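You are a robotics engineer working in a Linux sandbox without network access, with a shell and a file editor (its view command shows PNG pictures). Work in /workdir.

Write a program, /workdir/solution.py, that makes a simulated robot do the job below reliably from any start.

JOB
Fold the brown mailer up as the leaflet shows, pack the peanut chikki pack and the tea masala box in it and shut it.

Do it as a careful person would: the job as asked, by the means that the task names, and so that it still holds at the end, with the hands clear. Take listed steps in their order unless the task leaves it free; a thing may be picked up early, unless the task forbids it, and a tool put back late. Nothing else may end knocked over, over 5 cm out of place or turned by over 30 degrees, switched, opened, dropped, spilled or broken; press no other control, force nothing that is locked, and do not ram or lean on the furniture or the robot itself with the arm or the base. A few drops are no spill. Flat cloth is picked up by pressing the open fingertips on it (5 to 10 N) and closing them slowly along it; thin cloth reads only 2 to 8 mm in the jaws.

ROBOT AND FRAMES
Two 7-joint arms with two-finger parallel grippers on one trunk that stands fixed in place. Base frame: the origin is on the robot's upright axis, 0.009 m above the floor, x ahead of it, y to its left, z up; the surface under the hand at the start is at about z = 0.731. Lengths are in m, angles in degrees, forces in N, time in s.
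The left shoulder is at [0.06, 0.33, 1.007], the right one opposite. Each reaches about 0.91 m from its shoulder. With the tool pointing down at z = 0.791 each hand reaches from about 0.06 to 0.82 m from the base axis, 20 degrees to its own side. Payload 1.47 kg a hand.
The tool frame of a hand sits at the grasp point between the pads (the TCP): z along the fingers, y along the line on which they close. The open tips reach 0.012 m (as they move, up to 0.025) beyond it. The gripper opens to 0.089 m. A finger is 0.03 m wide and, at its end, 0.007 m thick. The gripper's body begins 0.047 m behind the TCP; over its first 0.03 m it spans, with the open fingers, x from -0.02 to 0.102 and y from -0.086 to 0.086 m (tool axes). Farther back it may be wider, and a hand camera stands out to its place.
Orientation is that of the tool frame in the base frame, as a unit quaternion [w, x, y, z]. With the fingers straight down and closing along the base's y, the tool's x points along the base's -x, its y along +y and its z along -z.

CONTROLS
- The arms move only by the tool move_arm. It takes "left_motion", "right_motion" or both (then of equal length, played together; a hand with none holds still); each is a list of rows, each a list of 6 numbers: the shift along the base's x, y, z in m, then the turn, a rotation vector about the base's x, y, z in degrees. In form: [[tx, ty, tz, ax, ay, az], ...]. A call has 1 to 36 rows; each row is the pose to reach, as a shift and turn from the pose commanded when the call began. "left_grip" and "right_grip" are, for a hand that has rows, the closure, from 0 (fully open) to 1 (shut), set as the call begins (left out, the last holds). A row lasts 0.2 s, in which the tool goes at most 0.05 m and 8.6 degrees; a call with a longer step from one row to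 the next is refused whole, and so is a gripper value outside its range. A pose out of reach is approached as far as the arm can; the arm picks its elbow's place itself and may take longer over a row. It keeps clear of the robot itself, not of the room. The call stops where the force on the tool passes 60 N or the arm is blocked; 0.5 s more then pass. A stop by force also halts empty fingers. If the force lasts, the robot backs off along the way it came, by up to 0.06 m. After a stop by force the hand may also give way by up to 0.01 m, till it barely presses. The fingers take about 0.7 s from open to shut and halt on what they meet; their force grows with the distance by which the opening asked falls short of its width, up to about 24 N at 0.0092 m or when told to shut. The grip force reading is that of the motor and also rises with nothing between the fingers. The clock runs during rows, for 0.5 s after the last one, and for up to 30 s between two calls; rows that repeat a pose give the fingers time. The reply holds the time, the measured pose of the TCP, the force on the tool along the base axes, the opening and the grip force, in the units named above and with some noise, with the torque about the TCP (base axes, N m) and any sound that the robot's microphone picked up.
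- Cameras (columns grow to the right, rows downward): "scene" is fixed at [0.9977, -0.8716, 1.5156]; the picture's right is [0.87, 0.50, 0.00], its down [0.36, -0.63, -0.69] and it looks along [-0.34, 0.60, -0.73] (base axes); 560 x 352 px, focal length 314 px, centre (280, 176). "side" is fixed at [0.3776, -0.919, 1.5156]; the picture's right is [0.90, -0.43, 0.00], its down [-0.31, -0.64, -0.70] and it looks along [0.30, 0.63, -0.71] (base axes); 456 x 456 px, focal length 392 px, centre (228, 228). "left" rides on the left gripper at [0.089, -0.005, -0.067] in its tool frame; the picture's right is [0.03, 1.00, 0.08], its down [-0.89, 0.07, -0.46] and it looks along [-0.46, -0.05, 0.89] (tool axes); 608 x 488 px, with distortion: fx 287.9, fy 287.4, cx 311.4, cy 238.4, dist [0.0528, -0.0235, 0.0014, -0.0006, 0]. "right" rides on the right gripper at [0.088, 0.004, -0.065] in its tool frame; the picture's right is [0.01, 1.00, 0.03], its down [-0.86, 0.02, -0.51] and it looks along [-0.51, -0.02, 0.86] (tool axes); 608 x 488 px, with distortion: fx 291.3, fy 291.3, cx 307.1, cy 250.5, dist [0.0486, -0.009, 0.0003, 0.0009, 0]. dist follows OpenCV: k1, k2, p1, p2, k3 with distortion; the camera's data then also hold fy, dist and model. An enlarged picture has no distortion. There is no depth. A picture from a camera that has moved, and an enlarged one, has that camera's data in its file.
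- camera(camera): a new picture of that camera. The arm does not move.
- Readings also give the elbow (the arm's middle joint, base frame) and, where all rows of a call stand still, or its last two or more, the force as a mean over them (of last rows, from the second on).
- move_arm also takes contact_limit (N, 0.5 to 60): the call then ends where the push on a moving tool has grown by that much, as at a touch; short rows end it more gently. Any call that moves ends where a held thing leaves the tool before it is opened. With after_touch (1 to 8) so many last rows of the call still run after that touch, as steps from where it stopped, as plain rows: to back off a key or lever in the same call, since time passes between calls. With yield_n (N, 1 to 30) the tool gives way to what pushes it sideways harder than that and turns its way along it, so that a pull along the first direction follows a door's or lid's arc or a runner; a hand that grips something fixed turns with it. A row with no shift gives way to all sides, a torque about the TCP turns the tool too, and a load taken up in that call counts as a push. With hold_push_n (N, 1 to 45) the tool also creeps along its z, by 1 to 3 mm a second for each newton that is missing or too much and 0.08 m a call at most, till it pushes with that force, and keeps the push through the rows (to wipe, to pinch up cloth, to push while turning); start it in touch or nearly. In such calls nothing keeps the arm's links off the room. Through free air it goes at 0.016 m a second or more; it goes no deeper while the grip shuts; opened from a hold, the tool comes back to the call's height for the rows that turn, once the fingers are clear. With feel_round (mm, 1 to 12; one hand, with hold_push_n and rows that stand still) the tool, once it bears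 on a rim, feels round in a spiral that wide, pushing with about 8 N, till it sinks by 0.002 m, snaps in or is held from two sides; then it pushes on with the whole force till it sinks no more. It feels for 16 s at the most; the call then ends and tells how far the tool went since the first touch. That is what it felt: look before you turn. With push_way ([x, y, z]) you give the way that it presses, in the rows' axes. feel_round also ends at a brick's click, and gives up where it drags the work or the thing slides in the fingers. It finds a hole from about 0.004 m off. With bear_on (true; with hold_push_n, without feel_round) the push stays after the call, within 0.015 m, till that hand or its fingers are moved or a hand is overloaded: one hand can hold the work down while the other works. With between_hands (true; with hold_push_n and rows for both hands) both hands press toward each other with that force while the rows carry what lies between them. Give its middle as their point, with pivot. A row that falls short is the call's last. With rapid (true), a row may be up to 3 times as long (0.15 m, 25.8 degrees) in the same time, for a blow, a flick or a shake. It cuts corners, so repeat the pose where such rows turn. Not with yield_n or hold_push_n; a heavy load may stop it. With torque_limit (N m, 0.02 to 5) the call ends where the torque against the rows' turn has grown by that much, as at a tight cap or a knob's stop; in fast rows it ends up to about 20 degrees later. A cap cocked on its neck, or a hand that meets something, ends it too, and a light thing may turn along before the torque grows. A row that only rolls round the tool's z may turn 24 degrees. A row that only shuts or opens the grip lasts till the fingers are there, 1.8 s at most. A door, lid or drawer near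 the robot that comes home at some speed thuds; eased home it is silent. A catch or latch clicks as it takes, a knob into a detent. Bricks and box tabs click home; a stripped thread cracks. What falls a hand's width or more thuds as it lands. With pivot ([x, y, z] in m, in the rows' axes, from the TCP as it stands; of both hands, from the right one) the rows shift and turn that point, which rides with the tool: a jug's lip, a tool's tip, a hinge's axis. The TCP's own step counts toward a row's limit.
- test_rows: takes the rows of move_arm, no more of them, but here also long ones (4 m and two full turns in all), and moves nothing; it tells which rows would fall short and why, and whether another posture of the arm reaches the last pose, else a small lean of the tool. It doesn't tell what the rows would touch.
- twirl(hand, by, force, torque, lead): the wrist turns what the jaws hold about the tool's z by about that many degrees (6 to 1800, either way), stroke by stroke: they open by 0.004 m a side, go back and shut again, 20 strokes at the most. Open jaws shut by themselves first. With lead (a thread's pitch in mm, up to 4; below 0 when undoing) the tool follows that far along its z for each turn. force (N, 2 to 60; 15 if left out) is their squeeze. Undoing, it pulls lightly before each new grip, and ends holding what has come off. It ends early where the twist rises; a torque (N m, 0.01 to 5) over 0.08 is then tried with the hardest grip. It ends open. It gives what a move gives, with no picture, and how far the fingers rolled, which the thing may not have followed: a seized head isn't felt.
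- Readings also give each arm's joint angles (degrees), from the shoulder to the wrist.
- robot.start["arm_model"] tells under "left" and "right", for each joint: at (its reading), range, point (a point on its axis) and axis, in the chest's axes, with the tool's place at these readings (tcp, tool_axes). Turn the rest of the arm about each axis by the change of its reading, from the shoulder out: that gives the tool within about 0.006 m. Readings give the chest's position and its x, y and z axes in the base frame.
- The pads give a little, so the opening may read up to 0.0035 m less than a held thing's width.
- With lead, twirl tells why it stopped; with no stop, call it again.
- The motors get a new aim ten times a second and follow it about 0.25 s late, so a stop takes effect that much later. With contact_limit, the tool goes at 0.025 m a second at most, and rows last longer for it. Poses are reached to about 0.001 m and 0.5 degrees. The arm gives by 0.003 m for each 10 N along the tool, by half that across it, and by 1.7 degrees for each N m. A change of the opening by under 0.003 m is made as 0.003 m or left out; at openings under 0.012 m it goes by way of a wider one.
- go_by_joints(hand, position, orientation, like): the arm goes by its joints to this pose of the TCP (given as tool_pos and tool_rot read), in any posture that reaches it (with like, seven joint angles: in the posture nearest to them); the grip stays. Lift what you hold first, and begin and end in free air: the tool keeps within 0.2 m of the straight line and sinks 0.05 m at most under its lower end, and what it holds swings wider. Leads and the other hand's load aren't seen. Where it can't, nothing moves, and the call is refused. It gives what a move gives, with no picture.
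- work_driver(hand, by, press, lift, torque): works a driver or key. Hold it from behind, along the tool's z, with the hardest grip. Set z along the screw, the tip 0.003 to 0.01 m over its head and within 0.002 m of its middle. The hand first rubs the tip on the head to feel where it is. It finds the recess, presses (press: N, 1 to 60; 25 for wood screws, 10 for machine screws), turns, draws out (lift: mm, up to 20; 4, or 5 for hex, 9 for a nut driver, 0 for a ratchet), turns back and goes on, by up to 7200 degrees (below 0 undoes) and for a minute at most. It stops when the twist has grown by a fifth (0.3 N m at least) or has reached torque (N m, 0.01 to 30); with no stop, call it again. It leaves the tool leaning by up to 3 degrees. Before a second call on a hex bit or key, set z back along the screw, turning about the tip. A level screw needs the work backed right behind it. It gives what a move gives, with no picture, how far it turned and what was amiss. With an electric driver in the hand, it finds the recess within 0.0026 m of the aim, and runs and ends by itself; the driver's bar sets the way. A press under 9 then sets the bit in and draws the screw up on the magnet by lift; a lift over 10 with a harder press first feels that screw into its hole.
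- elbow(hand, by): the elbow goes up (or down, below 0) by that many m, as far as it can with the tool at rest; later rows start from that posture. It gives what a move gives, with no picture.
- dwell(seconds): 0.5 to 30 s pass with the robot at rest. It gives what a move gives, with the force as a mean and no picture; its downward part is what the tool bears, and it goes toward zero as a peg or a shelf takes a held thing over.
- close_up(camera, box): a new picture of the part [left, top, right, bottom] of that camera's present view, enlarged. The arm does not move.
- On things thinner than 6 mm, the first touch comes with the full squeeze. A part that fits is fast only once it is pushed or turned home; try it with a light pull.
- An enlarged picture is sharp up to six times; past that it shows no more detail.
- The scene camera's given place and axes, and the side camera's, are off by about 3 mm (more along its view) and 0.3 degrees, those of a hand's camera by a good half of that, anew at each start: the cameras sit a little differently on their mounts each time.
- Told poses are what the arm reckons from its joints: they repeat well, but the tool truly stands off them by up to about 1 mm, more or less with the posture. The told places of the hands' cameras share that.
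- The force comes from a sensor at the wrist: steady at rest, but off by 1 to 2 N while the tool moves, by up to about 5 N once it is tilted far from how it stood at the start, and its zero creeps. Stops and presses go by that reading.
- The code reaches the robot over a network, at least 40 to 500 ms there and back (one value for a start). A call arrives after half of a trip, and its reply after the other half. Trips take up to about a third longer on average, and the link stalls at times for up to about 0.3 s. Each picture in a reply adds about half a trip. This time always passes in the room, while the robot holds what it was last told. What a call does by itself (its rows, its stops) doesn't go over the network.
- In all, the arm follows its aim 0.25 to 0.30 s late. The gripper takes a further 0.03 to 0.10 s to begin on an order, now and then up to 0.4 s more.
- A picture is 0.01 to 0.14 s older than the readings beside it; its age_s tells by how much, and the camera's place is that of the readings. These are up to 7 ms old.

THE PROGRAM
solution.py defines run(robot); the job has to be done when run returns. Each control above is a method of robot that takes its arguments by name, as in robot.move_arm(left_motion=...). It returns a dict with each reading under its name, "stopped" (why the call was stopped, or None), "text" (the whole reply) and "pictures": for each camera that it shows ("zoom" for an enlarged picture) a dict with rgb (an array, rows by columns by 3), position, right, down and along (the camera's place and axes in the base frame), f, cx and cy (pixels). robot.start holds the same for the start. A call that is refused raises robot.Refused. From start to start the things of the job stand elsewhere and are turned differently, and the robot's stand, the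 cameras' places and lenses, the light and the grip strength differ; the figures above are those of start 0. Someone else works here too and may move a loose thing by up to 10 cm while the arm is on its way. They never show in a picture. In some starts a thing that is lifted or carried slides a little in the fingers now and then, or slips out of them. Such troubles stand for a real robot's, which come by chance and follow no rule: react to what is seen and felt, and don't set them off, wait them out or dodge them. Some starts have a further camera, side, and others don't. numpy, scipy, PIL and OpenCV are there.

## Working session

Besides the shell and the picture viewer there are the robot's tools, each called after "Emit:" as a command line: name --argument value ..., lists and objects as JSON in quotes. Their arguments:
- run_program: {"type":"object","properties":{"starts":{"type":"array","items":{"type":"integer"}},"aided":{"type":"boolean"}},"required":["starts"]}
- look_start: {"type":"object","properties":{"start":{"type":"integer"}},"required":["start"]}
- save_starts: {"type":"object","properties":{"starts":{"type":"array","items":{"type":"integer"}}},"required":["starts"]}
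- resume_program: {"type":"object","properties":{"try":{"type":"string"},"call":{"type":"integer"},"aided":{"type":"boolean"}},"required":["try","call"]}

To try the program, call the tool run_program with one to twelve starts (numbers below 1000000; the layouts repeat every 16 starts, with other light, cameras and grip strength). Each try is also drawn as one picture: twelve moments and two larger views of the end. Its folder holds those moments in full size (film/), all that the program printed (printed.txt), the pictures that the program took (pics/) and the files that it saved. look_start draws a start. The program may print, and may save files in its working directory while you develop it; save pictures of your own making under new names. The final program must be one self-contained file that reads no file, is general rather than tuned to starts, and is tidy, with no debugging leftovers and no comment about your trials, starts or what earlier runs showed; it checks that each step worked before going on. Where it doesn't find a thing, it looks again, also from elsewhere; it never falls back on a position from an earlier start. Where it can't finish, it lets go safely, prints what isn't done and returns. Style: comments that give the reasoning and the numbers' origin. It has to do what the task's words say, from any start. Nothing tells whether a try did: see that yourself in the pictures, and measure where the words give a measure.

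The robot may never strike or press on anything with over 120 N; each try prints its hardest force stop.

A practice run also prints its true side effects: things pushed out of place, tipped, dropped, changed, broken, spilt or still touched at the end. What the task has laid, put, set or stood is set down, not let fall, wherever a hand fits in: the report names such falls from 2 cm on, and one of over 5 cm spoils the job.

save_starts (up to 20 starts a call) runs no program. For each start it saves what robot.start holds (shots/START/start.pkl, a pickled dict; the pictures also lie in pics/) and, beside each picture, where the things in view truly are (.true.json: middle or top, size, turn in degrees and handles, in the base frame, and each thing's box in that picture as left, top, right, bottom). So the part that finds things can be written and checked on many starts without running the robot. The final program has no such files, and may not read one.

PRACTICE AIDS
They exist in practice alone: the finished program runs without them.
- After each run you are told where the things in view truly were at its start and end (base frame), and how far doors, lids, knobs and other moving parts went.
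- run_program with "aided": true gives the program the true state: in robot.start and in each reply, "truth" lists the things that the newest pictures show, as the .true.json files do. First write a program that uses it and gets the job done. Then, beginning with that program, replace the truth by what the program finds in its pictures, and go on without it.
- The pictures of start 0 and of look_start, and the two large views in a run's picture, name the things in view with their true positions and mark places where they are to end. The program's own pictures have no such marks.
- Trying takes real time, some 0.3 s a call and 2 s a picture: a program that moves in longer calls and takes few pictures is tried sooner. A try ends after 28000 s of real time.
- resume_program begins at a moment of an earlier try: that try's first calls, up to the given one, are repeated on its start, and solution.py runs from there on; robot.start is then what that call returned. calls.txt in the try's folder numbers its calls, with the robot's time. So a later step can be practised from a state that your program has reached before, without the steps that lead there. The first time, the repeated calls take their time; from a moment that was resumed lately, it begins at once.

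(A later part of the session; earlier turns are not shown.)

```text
truly, parts that move: brown mailer left inner wall turns from 90 (shut) to 0 (open) degrees: 0 at the start, 0 to 108.9 on the way, 88 at the end; brown mailer left wall top turns from 90 (shut) to 0 (open) degrees: 0 at the start, 0 to 99.2 on the way, 91.4 at the end; brown mailer left front ear turns from 90 (shut) to 0 (open) degrees: -0 at the start, -0 to 158.6 on the way, 89.5 at the end; brown mailer left outer wall turns from 90 (shut) to 0 (open) degrees: -0 at the start, -0 to 90.4 on the way, 89.6 at the end; brown mailer left back ear turns from 90 (shut) to 0 (open) degrees: 0 at the start, 0 to 155.2 on the way, 89.5 at the end; brown mailer front wall turns from 90 (shut) to 0 (open) degrees: -0 at the start, -0 to 128.5 on the way, 89.2 at the end; brown mailer left lid wing turns from 90 (shut) to 0 (open) degrees: 0 at the start, -21.7 to 154.6 on the way, 89.8 at the end; brown mailer right front ear turns from 90 (shut) to 0 (open) degrees: -0 at the start, -0 to 162.6 on the way, 89.5 at the end

start 206: the program ran to its end; ended at 1454 s after 563 calls; force stops 0; side effects: none; picture: runs/074_start206/film.png
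truly, at the start (base frame, m): brown mailer middle [0.576, 0.008, 0.743], turned -89.0 degrees; peanut chikki pack middle [0.544, 0.288, 0.75], turned -70.0 degrees; brown mailer inside top [0.58, 0.008, 0.745], turned -89.0 degrees; tea masala box middle [0.619, -0.283, 0.751], turned -91.0 degrees; brown mailer left inner wall middle [0.572, 0.202, 0.743], turned to 0.0 degrees (shut 90.0, open 0.0); brown mailer left wall top middle [0.572, 0.168, 0.743], turned to 0.0 degrees (shut 90.0, open 0.0); brown mailer left front ear middle [0.49, 0.12, 0.743], turned to -0.0 degrees (shut 90.0, open 0.0); brown mailer right front ear middle [0.495, -0.108, 0.743], turned to -0.0 degrees (shut 90.0, open 0.0); brown mailer left outer wall middle [0.573, 0.133, 0.743], turned to -0.0 degrees (shut 90.0, open 0.0); brown mailer right inner wall middle [0.581, -0.186, 0.743], turned to 0.0 degrees (shut 90.0, open 0.0); brown mailer right wall top middle [0.58, -0.152, 0.743], turned to 0.0 degrees (shut 90.0, open 0.0); brown mailer right outer wall middle [0.58, -0.117, 0.743], turned to -0.0 degrees (shut 90.0, open 0.0); brown mailer left back ear middle [0.658, 0.124, 0.743], turned to 0.0 degrees (shut 90.0, open 0.0); brown mailer front wall middle [0.491, 0.006, 0.743], turned to 0.0 degrees (shut 90.0, open 0.0); brown mailer right back ear middle [0.663, -0.103, 0.743], turned to 0.0 degrees (shut 90.0, open 0.0); brown mailer left lid wing middle [0.743, 0.118, 0.743], turned to 0.0 degrees (shut 90.0, open 0.0)
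truly, at the end (base frame, m): brown mailer middle [0.574, -0.002, 0.743], turned -91.0 degrees; peanut chikki pack middle [0.583, -0.036, 0.753], turned 178.0 degrees; brown mailer inside top [0.578, -0.003, 0.745], turned -91.0 degrees; tea masala box middle [0.589, 0.031, 0.754], turned -1.0 degrees; brown mailer right wall top middle [0.572, -0.093, 0.806], turned to 89.2 degrees (shut 90.0, open 0.0); brown mailer left wall top middle [0.576, 0.088, 0.806], turned to 91.4 degrees (shut 90.0, open 0.0); brown mailer right front ear middle [0.541, -0.092, 0.774], turned to 89.5 degrees (shut 90.0, open 0.0); brown mailer right outer wall middle [0.572, -0.096, 0.775], turned to 89.6 degrees (shut 90.0, open 0.0); brown mailer right lid wing middle [0.573, -0.083, 0.782], turned to 93.0 degrees (shut 90.0, open 0.0); brown mailer right inner wall middle [0.572, -0.089, 0.775], turned to 90.2 degrees (shut 90.0, open 0.0); brown mailer left lid wing middle [0.577, 0.078, 0.782], turned to 93.0 degrees (shut 90.0, open 0.0); brown mailer left front ear middle [0.546, 0.088, 0.774], turned to 89.5 degrees (shut 90.0, open 0.0); brown mailer left outer wall middle [0.576, 0.091, 0.775], turned to 89.6 degrees (shut 90.0, open 0.0); brown mailer right back ear middle [0.602, -0.093, 0.773], turned to 89.5 degrees (shut 90.0, open 0.0); brown mailer left inner wall middle [0.576, 0.084, 0.775], turned to 87.9 degrees (shut 90.0, open 0.0); brown mailer lid middle [0.575, -0.003, 0.805], turned to 90.1 degrees (shut 90.0, open 0.0)
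truly, parts that move: brown mailer left inner wall turns from 90 (shut) to 0 (open) degrees: 0 at the start, 0 to 108.4 on the way, 87.9 at the end; brown mailer left wall top turns from 90 (shut) to 0 (open) degrees: 0 at the start, 0 to 98.9 on the way, 91.4 at the end; brown mailer left front ear turns from 90 (shut) to 0 (open) degrees: -0 at the start, -0 to 156.5 on the way, 89.5 at the end; brown mailer right front ear turns from 90 (shut) to 0 (open) degrees: -0 at the start, -0 to 162.2 on the way, 89.5 at the end; brown mailer left outer wall turns from 90 (shut) to 0 (open) degrees: -0 at the start, -0 to 90.5 on the way, 89.6 at the end; brown mailer right inner wall turns from 90 (shut) to 0 (open) degrees: 0 at the start, 0 to 108.2 on the way, 90.2 at the end; brown mailer right wall top turns from 90 (shut) to 0 (open) degrees: 0 at the start, 0 to 93.1 on the way, 89.2 at the end; brown mailer right outer wall turns from 90 (shut) to 0 (open) degrees: -0 at the start, -0 to 101.1 on the way, 89.6 at the end

start 207: the program ran to its end; ended at 1255 s after 539 calls; force stops 0; side effects: none; picture: runs/074_start207/film.png
truly, at the start (base frame, m): brown mailer middle [0.595, 0.048, 0.75], turned -132.0 degrees; peanut chikki pack middle [0.601, 0.367, 0.758], turned -83.0 degrees; brown mailer inside top [0.598, 0.045, 0.752], turned -132.0 degrees; tea masala box middle [0.615, -0.227, 0.759], turned -88.0 degrees
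truly, at the end (base frame, m): brown mailer middle [0.581, 0.028, 0.75], turned -109.0 degrees; peanut chikki pack middle [0.577, -0.007, 0.761], turned 161.0 degrees; brown mailer inside top [0.584, 0.026, 0.752], turned -109.0 degrees; tea masala box middle [0.602, 0.055, 0.762], turned -19.0 degrees; brown mailer right wall top middle [0.551, -0.058, 0.813], turned to 89.6 degrees (shut 90.0, open 0.0); brown mailer right front ear middle [0.522, -0.048, 0.781], turned to 89.5 degrees (shut 90.0, open 0.0); brown mailer left wall top middle [0.61, 0.113, 0.814], turned to 88.6 degrees (shut 90.0, open 0.0); brown mailer right outer wall middle [0.55, -0.061, 0.782], turned to 89.6 degrees (shut 90.0, open 0.0); brown mailer right lid wing middle [0.554, -0.05, 0.79], turned to 90.8 degrees (shut 90.0, open 0.0); brown mailer right inner wall middle [0.553, -0.054, 0.782], turned to 89.8 degrees (shut 90.0, open 0.0); brown mailer left lid wing middle [0.607, 0.105, 0.79], turned to 91.1 degrees (shut 90.0, open 0.0); brown mailer left front ear middle [0.581, 0.123, 0.781], turned to 89.5 degrees (shut 90.0, open 0.0); brown mailer right back ear middle [0.579, -0.067, 0.78], turned to 89.5 degrees (shut 90.0, open 0.0); brown mailer lid middle [0.581, 0.028, 0.813], turned to 88.9 degrees (shut 90.0, open 0.0); brown mailer left outer wall middle [0.611, 0.116, 0.782], turned to 89.6 degrees (shut 90.0, open 0.0); brown mailer left inner wall middle [0.609, 0.11, 0.783], turned to 90.8 degrees (shut 90.0, open 0.0)
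truly, parts that move: brown mailer right inner wall turns from 90 (shut) to 0 (open) degrees: 0 at the start, 0 to 108.6 on the way, 89.8 at the end; brown mailer right wall top turns from 90 (shut) to 0 (open) degrees: -0 at the start, -0 to 99.2 on the way, 89.6 at the end; brown mailer right back ear turns from 90 (shut) to 0 (open) degrees: 0 at the start, 0 to 155.4 on the way, 89.5 at the end; brown mailer right outer wall turns from 90 (shut) to 0 (open) degrees: -0 at the start, -0 to 90.4 on the way, 89.6 at the end; brown mailer right lid wing turns from 90 (shut) to 0 (open) degrees: 0 at the start, -21 to 156.1 on the way, 90.8 at the end; brown mailer right front ear turns from 90 (shut) to 0 (open) degrees: -0 at the start, -0 to 155.4 on the way, 89.5 at the end; brown mailer front wall turns from 90 (shut) to 0 (open) degrees: 0 at the start, 0 to 129.9 on the way, 89.2 at the end; brown mailer left front ear turns from 90 (shut) to 0 (open) degrees: -0 at the start, -0 to 162.7 on the way, 89.5 at the end

start 208: the program ran to its end; ended at 1161 s after 538 calls; force stops 0; side effects: none; picture: runs/074_start208/film.png
truly, at the start (base frame, m): brown mailer middle [0.58, -0.034, 0.732], turned -87.0 degrees; peanut chikki pack middle [0.659, 0.258, 0.74], turned -74.0 degrees; brown mailer inside top [0.584, -0.034, 0.734], turned -87.0 degrees; tea masala box middle [0.681, -0.282, 0.741], turned -124.0 degrees; brown mailer right inner wall middle [0.591, -0.228, 0.732], turned to 0.0 degrees (shut 90.0, open 0.0); brown mailer right wall top middle [0.589, -0.194, 0.732], turned to 0.0 degrees (shut 90.0, open 0.0); brown mailer right front ear middle [0.502, -0.153, 0.732], turned to -0.0 degrees (shut 90.0, open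 0.0); brown mailer right outer wall middle [0.587, -0.159, 0.732], turned to -0.0 degrees (shut 90.0, open 0.0); brown mailer right back ear middle [0.67, -0.143, 0.732], turned to 0.0 degrees (shut 90.0, open 0.0); brown mailer front wall middle [0.495, -0.039, 0.732], turned to -0.0 degrees (shut 90.0, open 0.0); brown mailer right lid wing middle [0.755, -0.129, 0.732], turned to 0.0 degrees (shut 90.0, open 0.0); brown mailer back wall middle [0.665, -0.029, 0.732], turned to -0.0 degrees (shut 90.0, open 0.0); jaggery canister middle [0.679, -0.603, 0.783], turned 165.0 degrees; brown mailer lid middle [0.749, -0.024, 0.732], turned to -0.0 degrees (shut 90.0, open 0.0); brown mailer left front ear middle [0.489, 0.075, 0.732], turned to -0.0 degrees (shut 90.0, open 0.0); brown mailer left outer wall middle [0.573, 0.091, 0.732], turned to -0.0 degrees (shut 90.0, open 0.0)
truly, at the end (base frame, m): brown mailer middle [0.581, -0.018, 0.732], turned -92.0 degrees; peanut chikki pack middle [0.584, -0.053, 0.743], turned 177.0 degrees; brown mailer inside top [0.585, -0.018, 0.734], turned -92.0 degrees; tea masala box middle [0.595, 0.014, 0.744], turned -2.0 degrees; brown mailer right wall top middle [0.577, -0.108, 0.796], turned to 89.0 degrees (shut 90.0, open 0.0); brown mailer left wall top middle [0.585, 0.072, 0.795], turned to 90.9 degrees (shut 90.0, open 0.0); brown mailer right front ear middle [0.547, -0.107, 0.763], turned to 89.5 degrees (shut 90.0, open 0.0); brown mailer right outer wall middle [0.577, -0.112, 0.764], turned to 89.6 degrees (shut 90.0, open 0.0); brown mailer right lid wing middle [0.578, -0.1, 0.772], turned to 91.3 degrees (shut 90.0, open 0.0); brown mailer right inner wall middle [0.577, -0.105, 0.765], turned to 90.4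 degrees (shut 90.0, open 0.0); brown mailer left lid wing middle [0.585, 0.063, 0.772], turned to 92.3 degrees (shut 90.0, open 0.0); brown mailer left front ear middle [0.554, 0.073, 0.763], turned to 89.5 degrees (shut 90.0, open 0.0); brown mailer right back ear middle [0.607, -0.11, 0.762], turned to 89.5 degrees (shut 90.0, open 0.0); brown mailer left outer wall middle [0.585, 0.075, 0.764], turned to 89.6 degrees (shut 90.0, open 0.0); brown mailer left inner wall middle [0.585, 0.068, 0.764], turned to 88.5 degrees (shut 90.0, open 0.0); brown mailer lid middle [0.581, -0.018, 0.795], turned to 89.5 degrees (shut 90.0, open 0.0)
truly, parts that move: brown mailer right inner wall turns from 90 (shut) to 0 (open) degrees: 0 at the start, 0 to 108.2 on the way, 90.4 at the end; brown mailer right wall top turns from 90 (shut) to 0 (open) degrees: 0 at the start, 0 to 90.1 on the way, 89 at the end; brown mailer right front ear turns from 90 (shut) to 0 (open) degrees: -0 at the start, -0 to 161.7 on the way, 89.5 at the end; brown mailer right outer wall turns from 90 (shut) to 0 (open) degrees: -0 at the start, -0 to 101 on the way, 89.6 at the end; brown mailer right back ear turns from 90 (shut) to 0 (open) degrees: 0 at the start, 0 to 160 on the way, 89.5 at the end; brown mailer front wall turns from 90 (shut) to 0 (open) degrees: -0 at the start, -0 to 127.9 on the way, 89.2 at the end; brown mailer right lid wing turns from 90 (shut) to 0 (open) degrees: 0 at the start, -14.4 to 158 on the way, 91.3 at the end; brown mailer back wall turns from 90 (shut) to 0 (open) degrees: -0 at the start, -0.1 to 130.3 on the way, 91.1 at the end

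start 209: the program ran to its end; ended at 1359 s after 547 calls; force stops 0; side effects: none; picture: runs/074_start209/film.png
truly, at the start (base frame, m): brown mailer middle [0.594, -0.035, 0.743], turned -111.0 degrees; peanut chikki pack middle [0.643, 0.304, 0.75], turned -104.0 degrees; brown mailer inside top [0.598, -0.036, 0.744], turned -111.0 degrees; tea masala box middle [0.589, -0.319, 0.751], turned -144.0 degrees; brown mailer left front ear middle [0.555, 0.101, 0.743], turned to -0.0 degrees (shut 90.0, open 0.0); brown mailer right front ear middle [0.476, -0.112, 0.743], turned to -0.0 degrees (shut 90.0, open 0.0); brown mailer right inner wall middle [0.526, -0.217, 0.743], turned to 0.0 degrees (shut 90.0, open 0.0); brown mailer right wall top middle [0.538, -0.185, 0.743], turned to 0.0 degrees (shut 90.0, open 0.0); brown mailer left inner wall middle [0.662, 0.147, 0.743], turned to 0.0 degrees (shut 90.0, open 0.0); brown mailer left wall top middle [0.65, 0.115, 0.743], turned to 0.0 degrees (shut 90.0, open 0.0); brown mailer right outer wall middle [0.55, -0.152, 0.743], turned to -0.0 degrees (shut 90.0, open 0.0); brown mailer left outer wall middle [0.638, 0.082, 0.743], turned to -0.0 degrees (shut 90.0, open 0.0); brown mailer front wall middle [0.514, -0.005, 0.743], turned to 0.0 degrees (shut 90.0, open 0.0); steel tumbler middle [0.573, 0.508, 0.794], turned 10.0 degrees; brown mailer right back ear middle [0.633, -0.171, 0.743], turned to 0.0 degrees (shut 90.0, open 0.0); brown mailer left back ear middle [0.713, 0.042, 0.743], turned to 0.0 degrees (shut 90.0, open 0.0)
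truly, at the end (base frame, m): brown mailer middle [0.562, -0.022, 0.743], turned -89.0 degrees; peanut chikki pack middle [0.572, -0.056, 0.753], turned -180.0 degrees; brown mailer inside top [0.566, -0.022, 0.744], turned -89.0 degrees; tea masala box middle [0.571, 0.012, 0.754], turned 2.0 degrees; brown mailer right wall top middle [0.563, -0.112, 0.806], turned to 90.1 degrees (shut 90.0, open 0.0); brown mailer left wall top middle [0.561, 0.068, 0.806], turned to 91.2 degrees (shut 90.0, open 0.0); brown mailer right front ear middle [0.532, -0.112, 0.773], turned to 89.5 degrees (shut 90.0, open 0.0); brown mailer right outer wall middle [0.563, -0.115, 0.775], turned to 89.6 degrees (shut 90.0, open 0.0); brown mailer right lid wing middle [0.563, -0.104, 0.782], turned to 90.5 degrees (shut 90.0, open 0.0); brown mailer right inner wall middle [0.563, -0.108, 0.775], turned to 89.2 degrees (shut 90.0, open 0.0); brown mailer left lid wing middle [0.562, 0.06, 0.782], turned to 90.4 degrees (shut 90.0, open 0.0); brown mailer left front ear middle [0.531, 0.068, 0.773], turned to 89.5 degrees (shut 90.0, open 0.0); brown mailer left outer wall middle [0.561, 0.072, 0.775], turned to 89.6 degrees (shut 90.0, open 0.0); brown mailer right back ear middle [0.592, -0.112, 0.773], turned to 89.5 degrees (shut 90.0, open 0.0); brown mailer left inner wall middle [0.561, 0.065, 0.775], turned to 88.1 degrees (shut 90.0, open 0.0); brown mailer lid middle [0.562, -0.022, 0.805], turned to 90.1 degrees (shut 90.0, open 0.0)
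truly, parts that move: brown mailer left front ear turns from 90 (shut) to 0 (open) degrees: -0 at the start, -0 to 163 on the way, 89.5 at the end; brown mailer right front ear turns from 90 (shut) to 0 (open) degrees: -0 at the start, -0 to 157.6 on the way, 89.5 at the end; brown mailer right inner wall turns from 90 (shut) to 0 (open) degrees: 0 at the start, 0 to 109.5 on the way, 89.2 at the end; brown mailer right wall top turns from 90 (shut) to 0 (open) degrees: 0 at the start, 0 to 99.1 on the way, 90.1 at the end; brown mailer left inner wall turns from 90 (shut) to 0 (open) degrees: 0 at the start, 0 to 108.9 on the way, 88.1 at the end; brown mailer left wall top turns from 90 (shut) to 0 (open) degrees: 0 at the start, 0 to 98.8 on the way, 91.2 at the end; brown mailer right outer wall turns from 90 (shut) to 0 (open) degrees: -0 at the start, -0 to 90.4 on the way, 89.6 at the end; brown mailer left outer wall turns from 90 (shut) to 0 (open) degrees: -0 at the start, -0 to 101 on the way, 89.6 at the end

start 210: the program ran to its end; ended at 1159 s after 552 calls; force stops 0; side effects: none; picture: runs/074_start210/film.png
truly, at the start (base frame, m): brown mailer middle [0.557, 0.119, 0.751], turned -94.0 degrees; peanut chikki pack middle [0.634, -0.142, 0.759], turned -95.0 degrees; brown mailer inside top [0.561, 0.119, 0.753], turned -94.0 degrees; tea masala box middle [0.7, 0.386, 0.76], turned -72.0 degrees; brown mailer right inner wall middle [0.542, -0.075, 0.751], turned to 0.0 degrees (shut 90.0, open 0.0); brown mailer left front ear middle [0.481, 0.239, 0.751], turned to -0.0 degrees (shut 90.0, open 0.0); brown mailer right wall top middle [0.545, -0.04, 0.751], turned to 0.0 degrees (shut 90.0, open 0.0);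 brown mailer right front ear middle [0.464, 0.012, 0.751], turned to -0.0 degrees (shut 90.0, open 0.0); brown mailer right outer wall middle [0.547, -0.006, 0.751], turned to -0.0 degrees (shut 90.0, open 0.0); brown mailer left wall top middle [0.569, 0.278, 0.751], turned to 0.0 degrees (shut 90.0, open 0.0); brown mailer left outer wall middle [0.566, 0.244, 0.751], turned to -0.0 degrees (shut 90.0, open 0.0); brown mailer left inner wall middle [0.571, 0.313, 0.751], turned to 0.0 degrees (shut 90.0, open 0.0); brown mailer front wall middle [0.472, 0.125, 0.751], turned to -0.0 degrees (shut 90.0, open 0.0); brown mailer right back ear middle [0.632, -0.001, 0.751], turned to 0.0 degrees (shut 90.0, open 0.0); brown mailer left back ear middle [0.649, 0.226, 0.751], turned to 0.0 degrees (shut 90.0, open 0.0); brown mailer back wall middle [0.642, 0.113, 0.751], turned to -0.0 degrees (shut 90.0, open 0.0)
truly, at the end (base frame, m): brown mailer middle [0.547, 0.096, 0.751], turned -93.0 degrees; peanut chikki pack middle [0.557, 0.128, 0.762], turned -3.0 degrees; brown mailer inside top [0.551, 0.096, 0.753], turned -93.0 degrees; tea masala box middle [0.557, 0.061, 0.763], turned 177.0 degrees; brown mailer left wall top middle [0.553, 0.186, 0.814], turned to 92.0 degrees (shut 90.0, open 0.0); brown mailer right wall top middle [0.542, 0.006, 0.814], turned to 90.2 degrees (shut 90.0, open 0.0); brown mailer left front ear middle [0.522, 0.188, 0.782], turned to 89.5 degrees (shut 90.0, open 0.0); brown mailer left outer wall middle [0.553, 0.189, 0.783], turned to 89.6 degrees (shut 90.0, open 0.0); brown mailer left lid wing middle [0.553, 0.177, 0.79], turned to 91.4 degrees (shut 90.0, open 0.0); brown mailer left inner wall middle [0.552, 0.182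, 0.783], turned to 87.4 degrees (shut 90.0, open 0.0); brown mailer right lid wing middle [0.543, 0.014, 0.79], turned to 90.8 degrees (shut 90.0, open 0.0); brown mailer right front ear middle [0.511, 0.008, 0.782], turned to 89.5 degrees (shut 90.0, open 0.0); brown mailer right outer wall middle [0.542, 0.003, 0.783], turned to 89.6 degrees (shut 90.0, open 0.0); brown mailer right inner wall middle [0.542, 0.01, 0.783], turned to 89.2 degrees (shut 90.0, open 0.0); brown mailer left back ear middle [0.582, 0.184, 0.781], turned to 89.5 degrees (shut 90.0, open 0.0); brown mailer lid middle [0.548, 0.096, 0.813], turned to 90.2 degrees (shut 90.0, open 0.0)
truly, parts that move: brown mailer right inner wall turns from 90 (shut) to 0 (open) degrees: 0 at the start, 0 to 110.6 on the way, 89.2 at the end; brown mailer left front ear turns from 90 (shut) to 0 (open) degrees: -0 at the start, -0 to 157.6 on the way, 89.5 at the end; brown mailer right wall top turns from 90 (shut) to 0 (open) degrees: 0 at the start, 0 to 98.6 on the way, 90.2 at the end; brown mailer right front ear turns from 90 (shut) to 0 (open) degrees: -0 at the start, -0 to 162.7 on the way, 89.5 at the end; brown mailer right outer wall turns from 90 (shut) to 0 (open) degrees: -0 at the start, -0 to 101.2 on the way, 89.6 at the end; brown mailer left wall top turns from 90 (shut) to 0 (open) degrees: 0 at the start, 0 to 99.1 on the way, 92 at the end; brown mailer left outer wall turns from 90 (shut) to 0 (open) degrees: -0 at the start, -0 to 90.4 on the way, 89.6 at the end; brown mailer left inner wall turns from 90 (shut) to 0 (open) degrees: 0 at the start, 0 to 107.8 on the way, 87.4 at the end

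start 211: the program ran to its end; ended at 1229 s after 562 calls; force stops 0; side effects: none; picture: runs/074_start211/film.png
truly, at the start (base frame, m): brown mailer middle [0.597, 0.019, 0.747], turned -73.0 degrees; peanut chikki pack middle [0.729, 0.315, 0.754], turned -125.0 degrees; brown mailer inside top [0.601, 0.02, 0.748], turned -73.0 degrees; tea masala box middle [0.639, -0.315, 0.756], turned -85.0 degrees; tamarind canister middle [0.69, -0.527, 0.802], turned 15.0 degrees; steel tumbler middle [0.681, 0.527, 0.798], turned 125.0 degrees
truly, at the end (base frame, m): brown mailer middle [0.573, 0.008, 0.747], turned -90.0 degrees; peanut chikki pack middle [0.582, -0.026, 0.757], turned 179.0 degrees; brown mailer inside top [0.577, 0.008, 0.748], turned -90.0 degrees; tea masala box middle [0.584, 0.042, 0.759], turned 0.0 degrees; brown mailer left wall top middle [0.574, 0.098, 0.81], turned to 92.2 degrees (shut 90.0, open 0.0); brown mailer right wall top middle [0.572, -0.082, 0.81], turned to 89.6 degrees (shut 90.0, open 0.0); brown mailer left front ear middle [0.543, 0.098, 0.777], turned to 89.5 degrees (shut 90.0, open 0.0); brown mailer left outer wall middle [0.574, 0.102, 0.779], turned to 89.6 degrees (shut 90.0, open 0.0); brown mailer left lid wing middle [0.574, 0.09, 0.786], turned to 90.0 degrees (shut 90.0, open 0.0); brown mailer left inner wall middle [0.574, 0.094, 0.779], turned to 87.1 degrees (shut 90.0, open 0.0); brown mailer right lid wing middle [0.573, -0.073, 0.786], turned to 91.2 degrees (shut 90.0, open 0.0); brown mailer right front ear middle [0.542, -0.082, 0.777], turned to 89.5 degrees (shut 90.0, open 0.0); brown mailer right outer wall middle [0.572, -0.085, 0.779], turned to 89.6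 degrees (shut 90.0, open 0.0); brown mailer left back ear middle [0.603, 0.098, 0.777], turned to 89.5 degrees (shut 90.0, open 0.0); brown mailer right inner wall middle [0.572, -0.078, 0.779], turned to 89.8 degrees (shut 90.0, open 0.0); brown mailer lid middle [0.574, 0.008, 0.809], turned to 89.9 degrees (shut 90.0, open 0.0)
truly, parts that move: brown mailer right front ear turns from 90 (shut) to 0 (open) degrees: -0 at the start, -0 to 162.5 on the way, 89.5 at the end; brown mailer right inner wall turns from 90 (shut) to 0 (open) degrees: 0 at the start, 0 to 109.3 on the way, 89.8 at the end; brown mailer right wall top turns from 90 (shut) to 0 (open) degrees: 0 at the start, 0 to 90.9 on the way, 89.6 at the end; brown mailer right outer wall turns from 90 (shut) to 0 (open) degrees: -0 at the start, -0 to 100.9 on the way, 89.6 at the end; brown mailer front wall turns from 90 (shut) to 0 (open) degrees: 0 at the start, 0 to 129.2 on the way, 89.3 at the end; brown mailer left outer wall turns from 90 (shut) to 0 (open) degrees: -0 at the start, -0 to 90.4 on the way, 89.6 at the end; brown mailer left wall top turns from 90 (shut) to 0 (open) degrees: 0 at the start, 0 to 99 on the way, 92.2 at the end; brown mailer left inner wall turns from 90 (shut) to 0 (open) degrees: 0 at the start, 0 to 108.8 on the way, 87.1 at the end
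```

```bash
cd /workdir && for d in runs/074_start*; do echo "== $d: $(cat $d/printed.txt | tr '\n' '|')"; done; ls runs/074_start201 runs/074_start201/film; cat dev/ends.py; grep -n -i -E "thud|left the tool|fell|drop" runs/074_start201/calls.txt | cut -c1-300 | head
```

```text
== runs/074_start200: 
== runs/074_start201: Trying the peanut chikki pack again: the pack slipped out of the fingers.|
== runs/074_start202: 
== runs/074_start203: 
== runs/074_start204: 
== runs/074_start205: 
== runs/074_start206: 
== runs/074_start207: 
== runs/074_start208: 
== runs/074_start209: 
== runs/074_start210: 
== runs/074_start211: 
runs/074_start201:
calls.txt
film
film.png
pics
printed.txt
solution.py

runs/074_start201/film:
00_0s.png
01_49s.png
02_88s.png
03_136s.png
04_199s.png
05_287s.png
06_444s.png
07_621s.png
08_808s.png
09_947s.png
10_1111s.png
11_1261s.png
"ends.py RUNDIR... : the last enlarged picture of each run (or RUN:N for the one before log call N)"
import sys,glob,numpy as np,cv2; from PIL import Image
ims=[]
for a in sys.argv[1:]:
    if ':' in a:
        sys.path.insert(0,'/workdir/dev'); from rec import Run
        d,n=a.split(':'); r=Run(d.split('/')[-1]); f=r.files[max(i for i,x in enumerate(r.R) if x['n']<=int(n))]
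    else: f=sorted(glob.glob(a+'/pics/*zoom.png'),key=lambda f:int(f.split('/')[-1].split('_')[0]))[-1]
    im=cv2.resize(np.array(Image.open(f).convert('RGB')),(456,365)); cv2.putText(im,a.split('/')[-1],(5,20),0,.6,(255,255,0),2); ims.append(im)
k=3 if len(ims) in(3,5,6,9) else min(4,len(ims))
while len(ims)%k: ims.append(ims[0]*0)
Image.fromarray(np.vstack([np.hstack(ims[i:i+k]) for i in range(0,len(ims),k)])).save('/tmp/ends.png')
```

View /workdir/runs/074_start201/film.png

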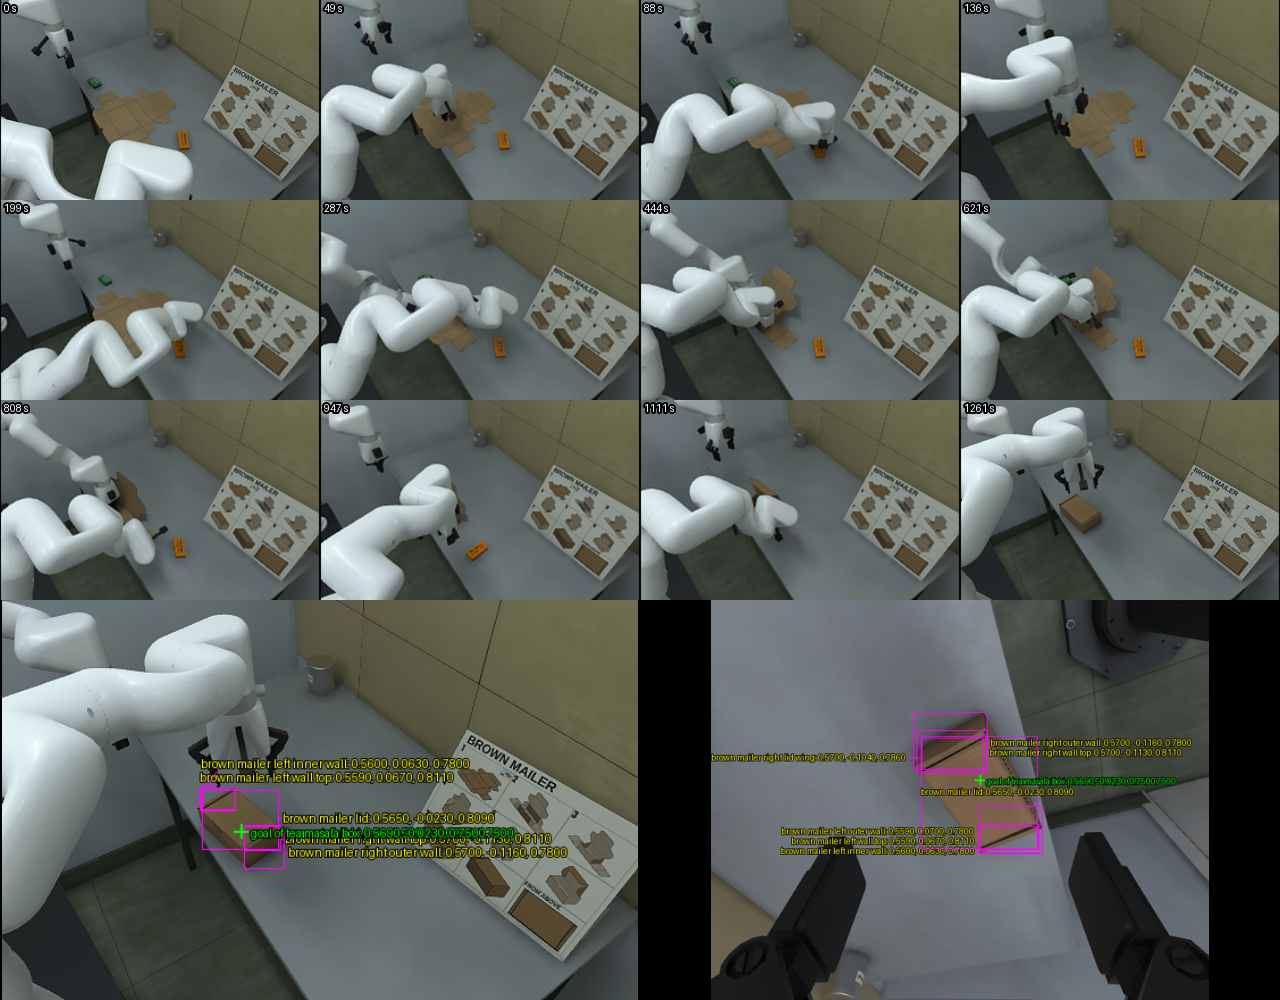

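```bash
cd /workdir && python3 dev/ends.py runs/074_start*; awk '{print}' runs/074_start201/calls.txt | cut -c1-220 | awk 'NR>=395 && NR<=450'
```

```text
395 847.4 s go_by_joints
396 847.5 s camera
397 848.1 s close_up
398 851.5 s go_by_joints
399 854.2 s move_arm
400 856.5 s move_arm
401 859.8 s move_arm
402 862.4 s move_arm
403 863.8 s move_arm
404 865.5 s move_arm
405 867.6 s move_arm
406 868.5 s move_arm
407 870.0 s move_arm
408 872.0 s move_arm
409 872.9 s move_arm
410 874.3 s move_arm
411 876.9 s move_arm
412 878.3 s move_arm
413 879.8 s move_arm
414 881.1 s move_arm
415 885.0 s move_arm
416 886.9 s move_arm
417 888.1 s move_arm
418 889.6 s move_arm
419 891.2 s move_arm
420 892.4 s move_arm
421 894.0 s move_arm
422 895.7 s move_arm
423 897.5 s move_arm
424 899.0 s move_arm
425 900.4 s move_arm
426 902.3 s move_arm
427 905.1 s move_arm
428 906.8 s move_arm
429 910.5 s move_arm
430 918.0 s go_by_joints
431 919.3 s move_arm
432 919.4 s camera
433 920.2 s close_up
434 926.3 s go_by_joints
435 926.4 s camera
436 926.8 s close_up
437 929.4 s go_by_joints
438 932.2 s move_arm
439 934.6 s move_arm
440 936.9 s move_arm
441 942.7 s move_arm
442 944.2 s move_arm
443 946.9 s move_arm
444 953.3 s go_by_joints
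445 954.5 s move_arm
446 954.7 s camera
447 955.3 s close_up
448 961.4 s go_by_joints
449 961.5 s camera
450 963.3 s go_by_joints
```

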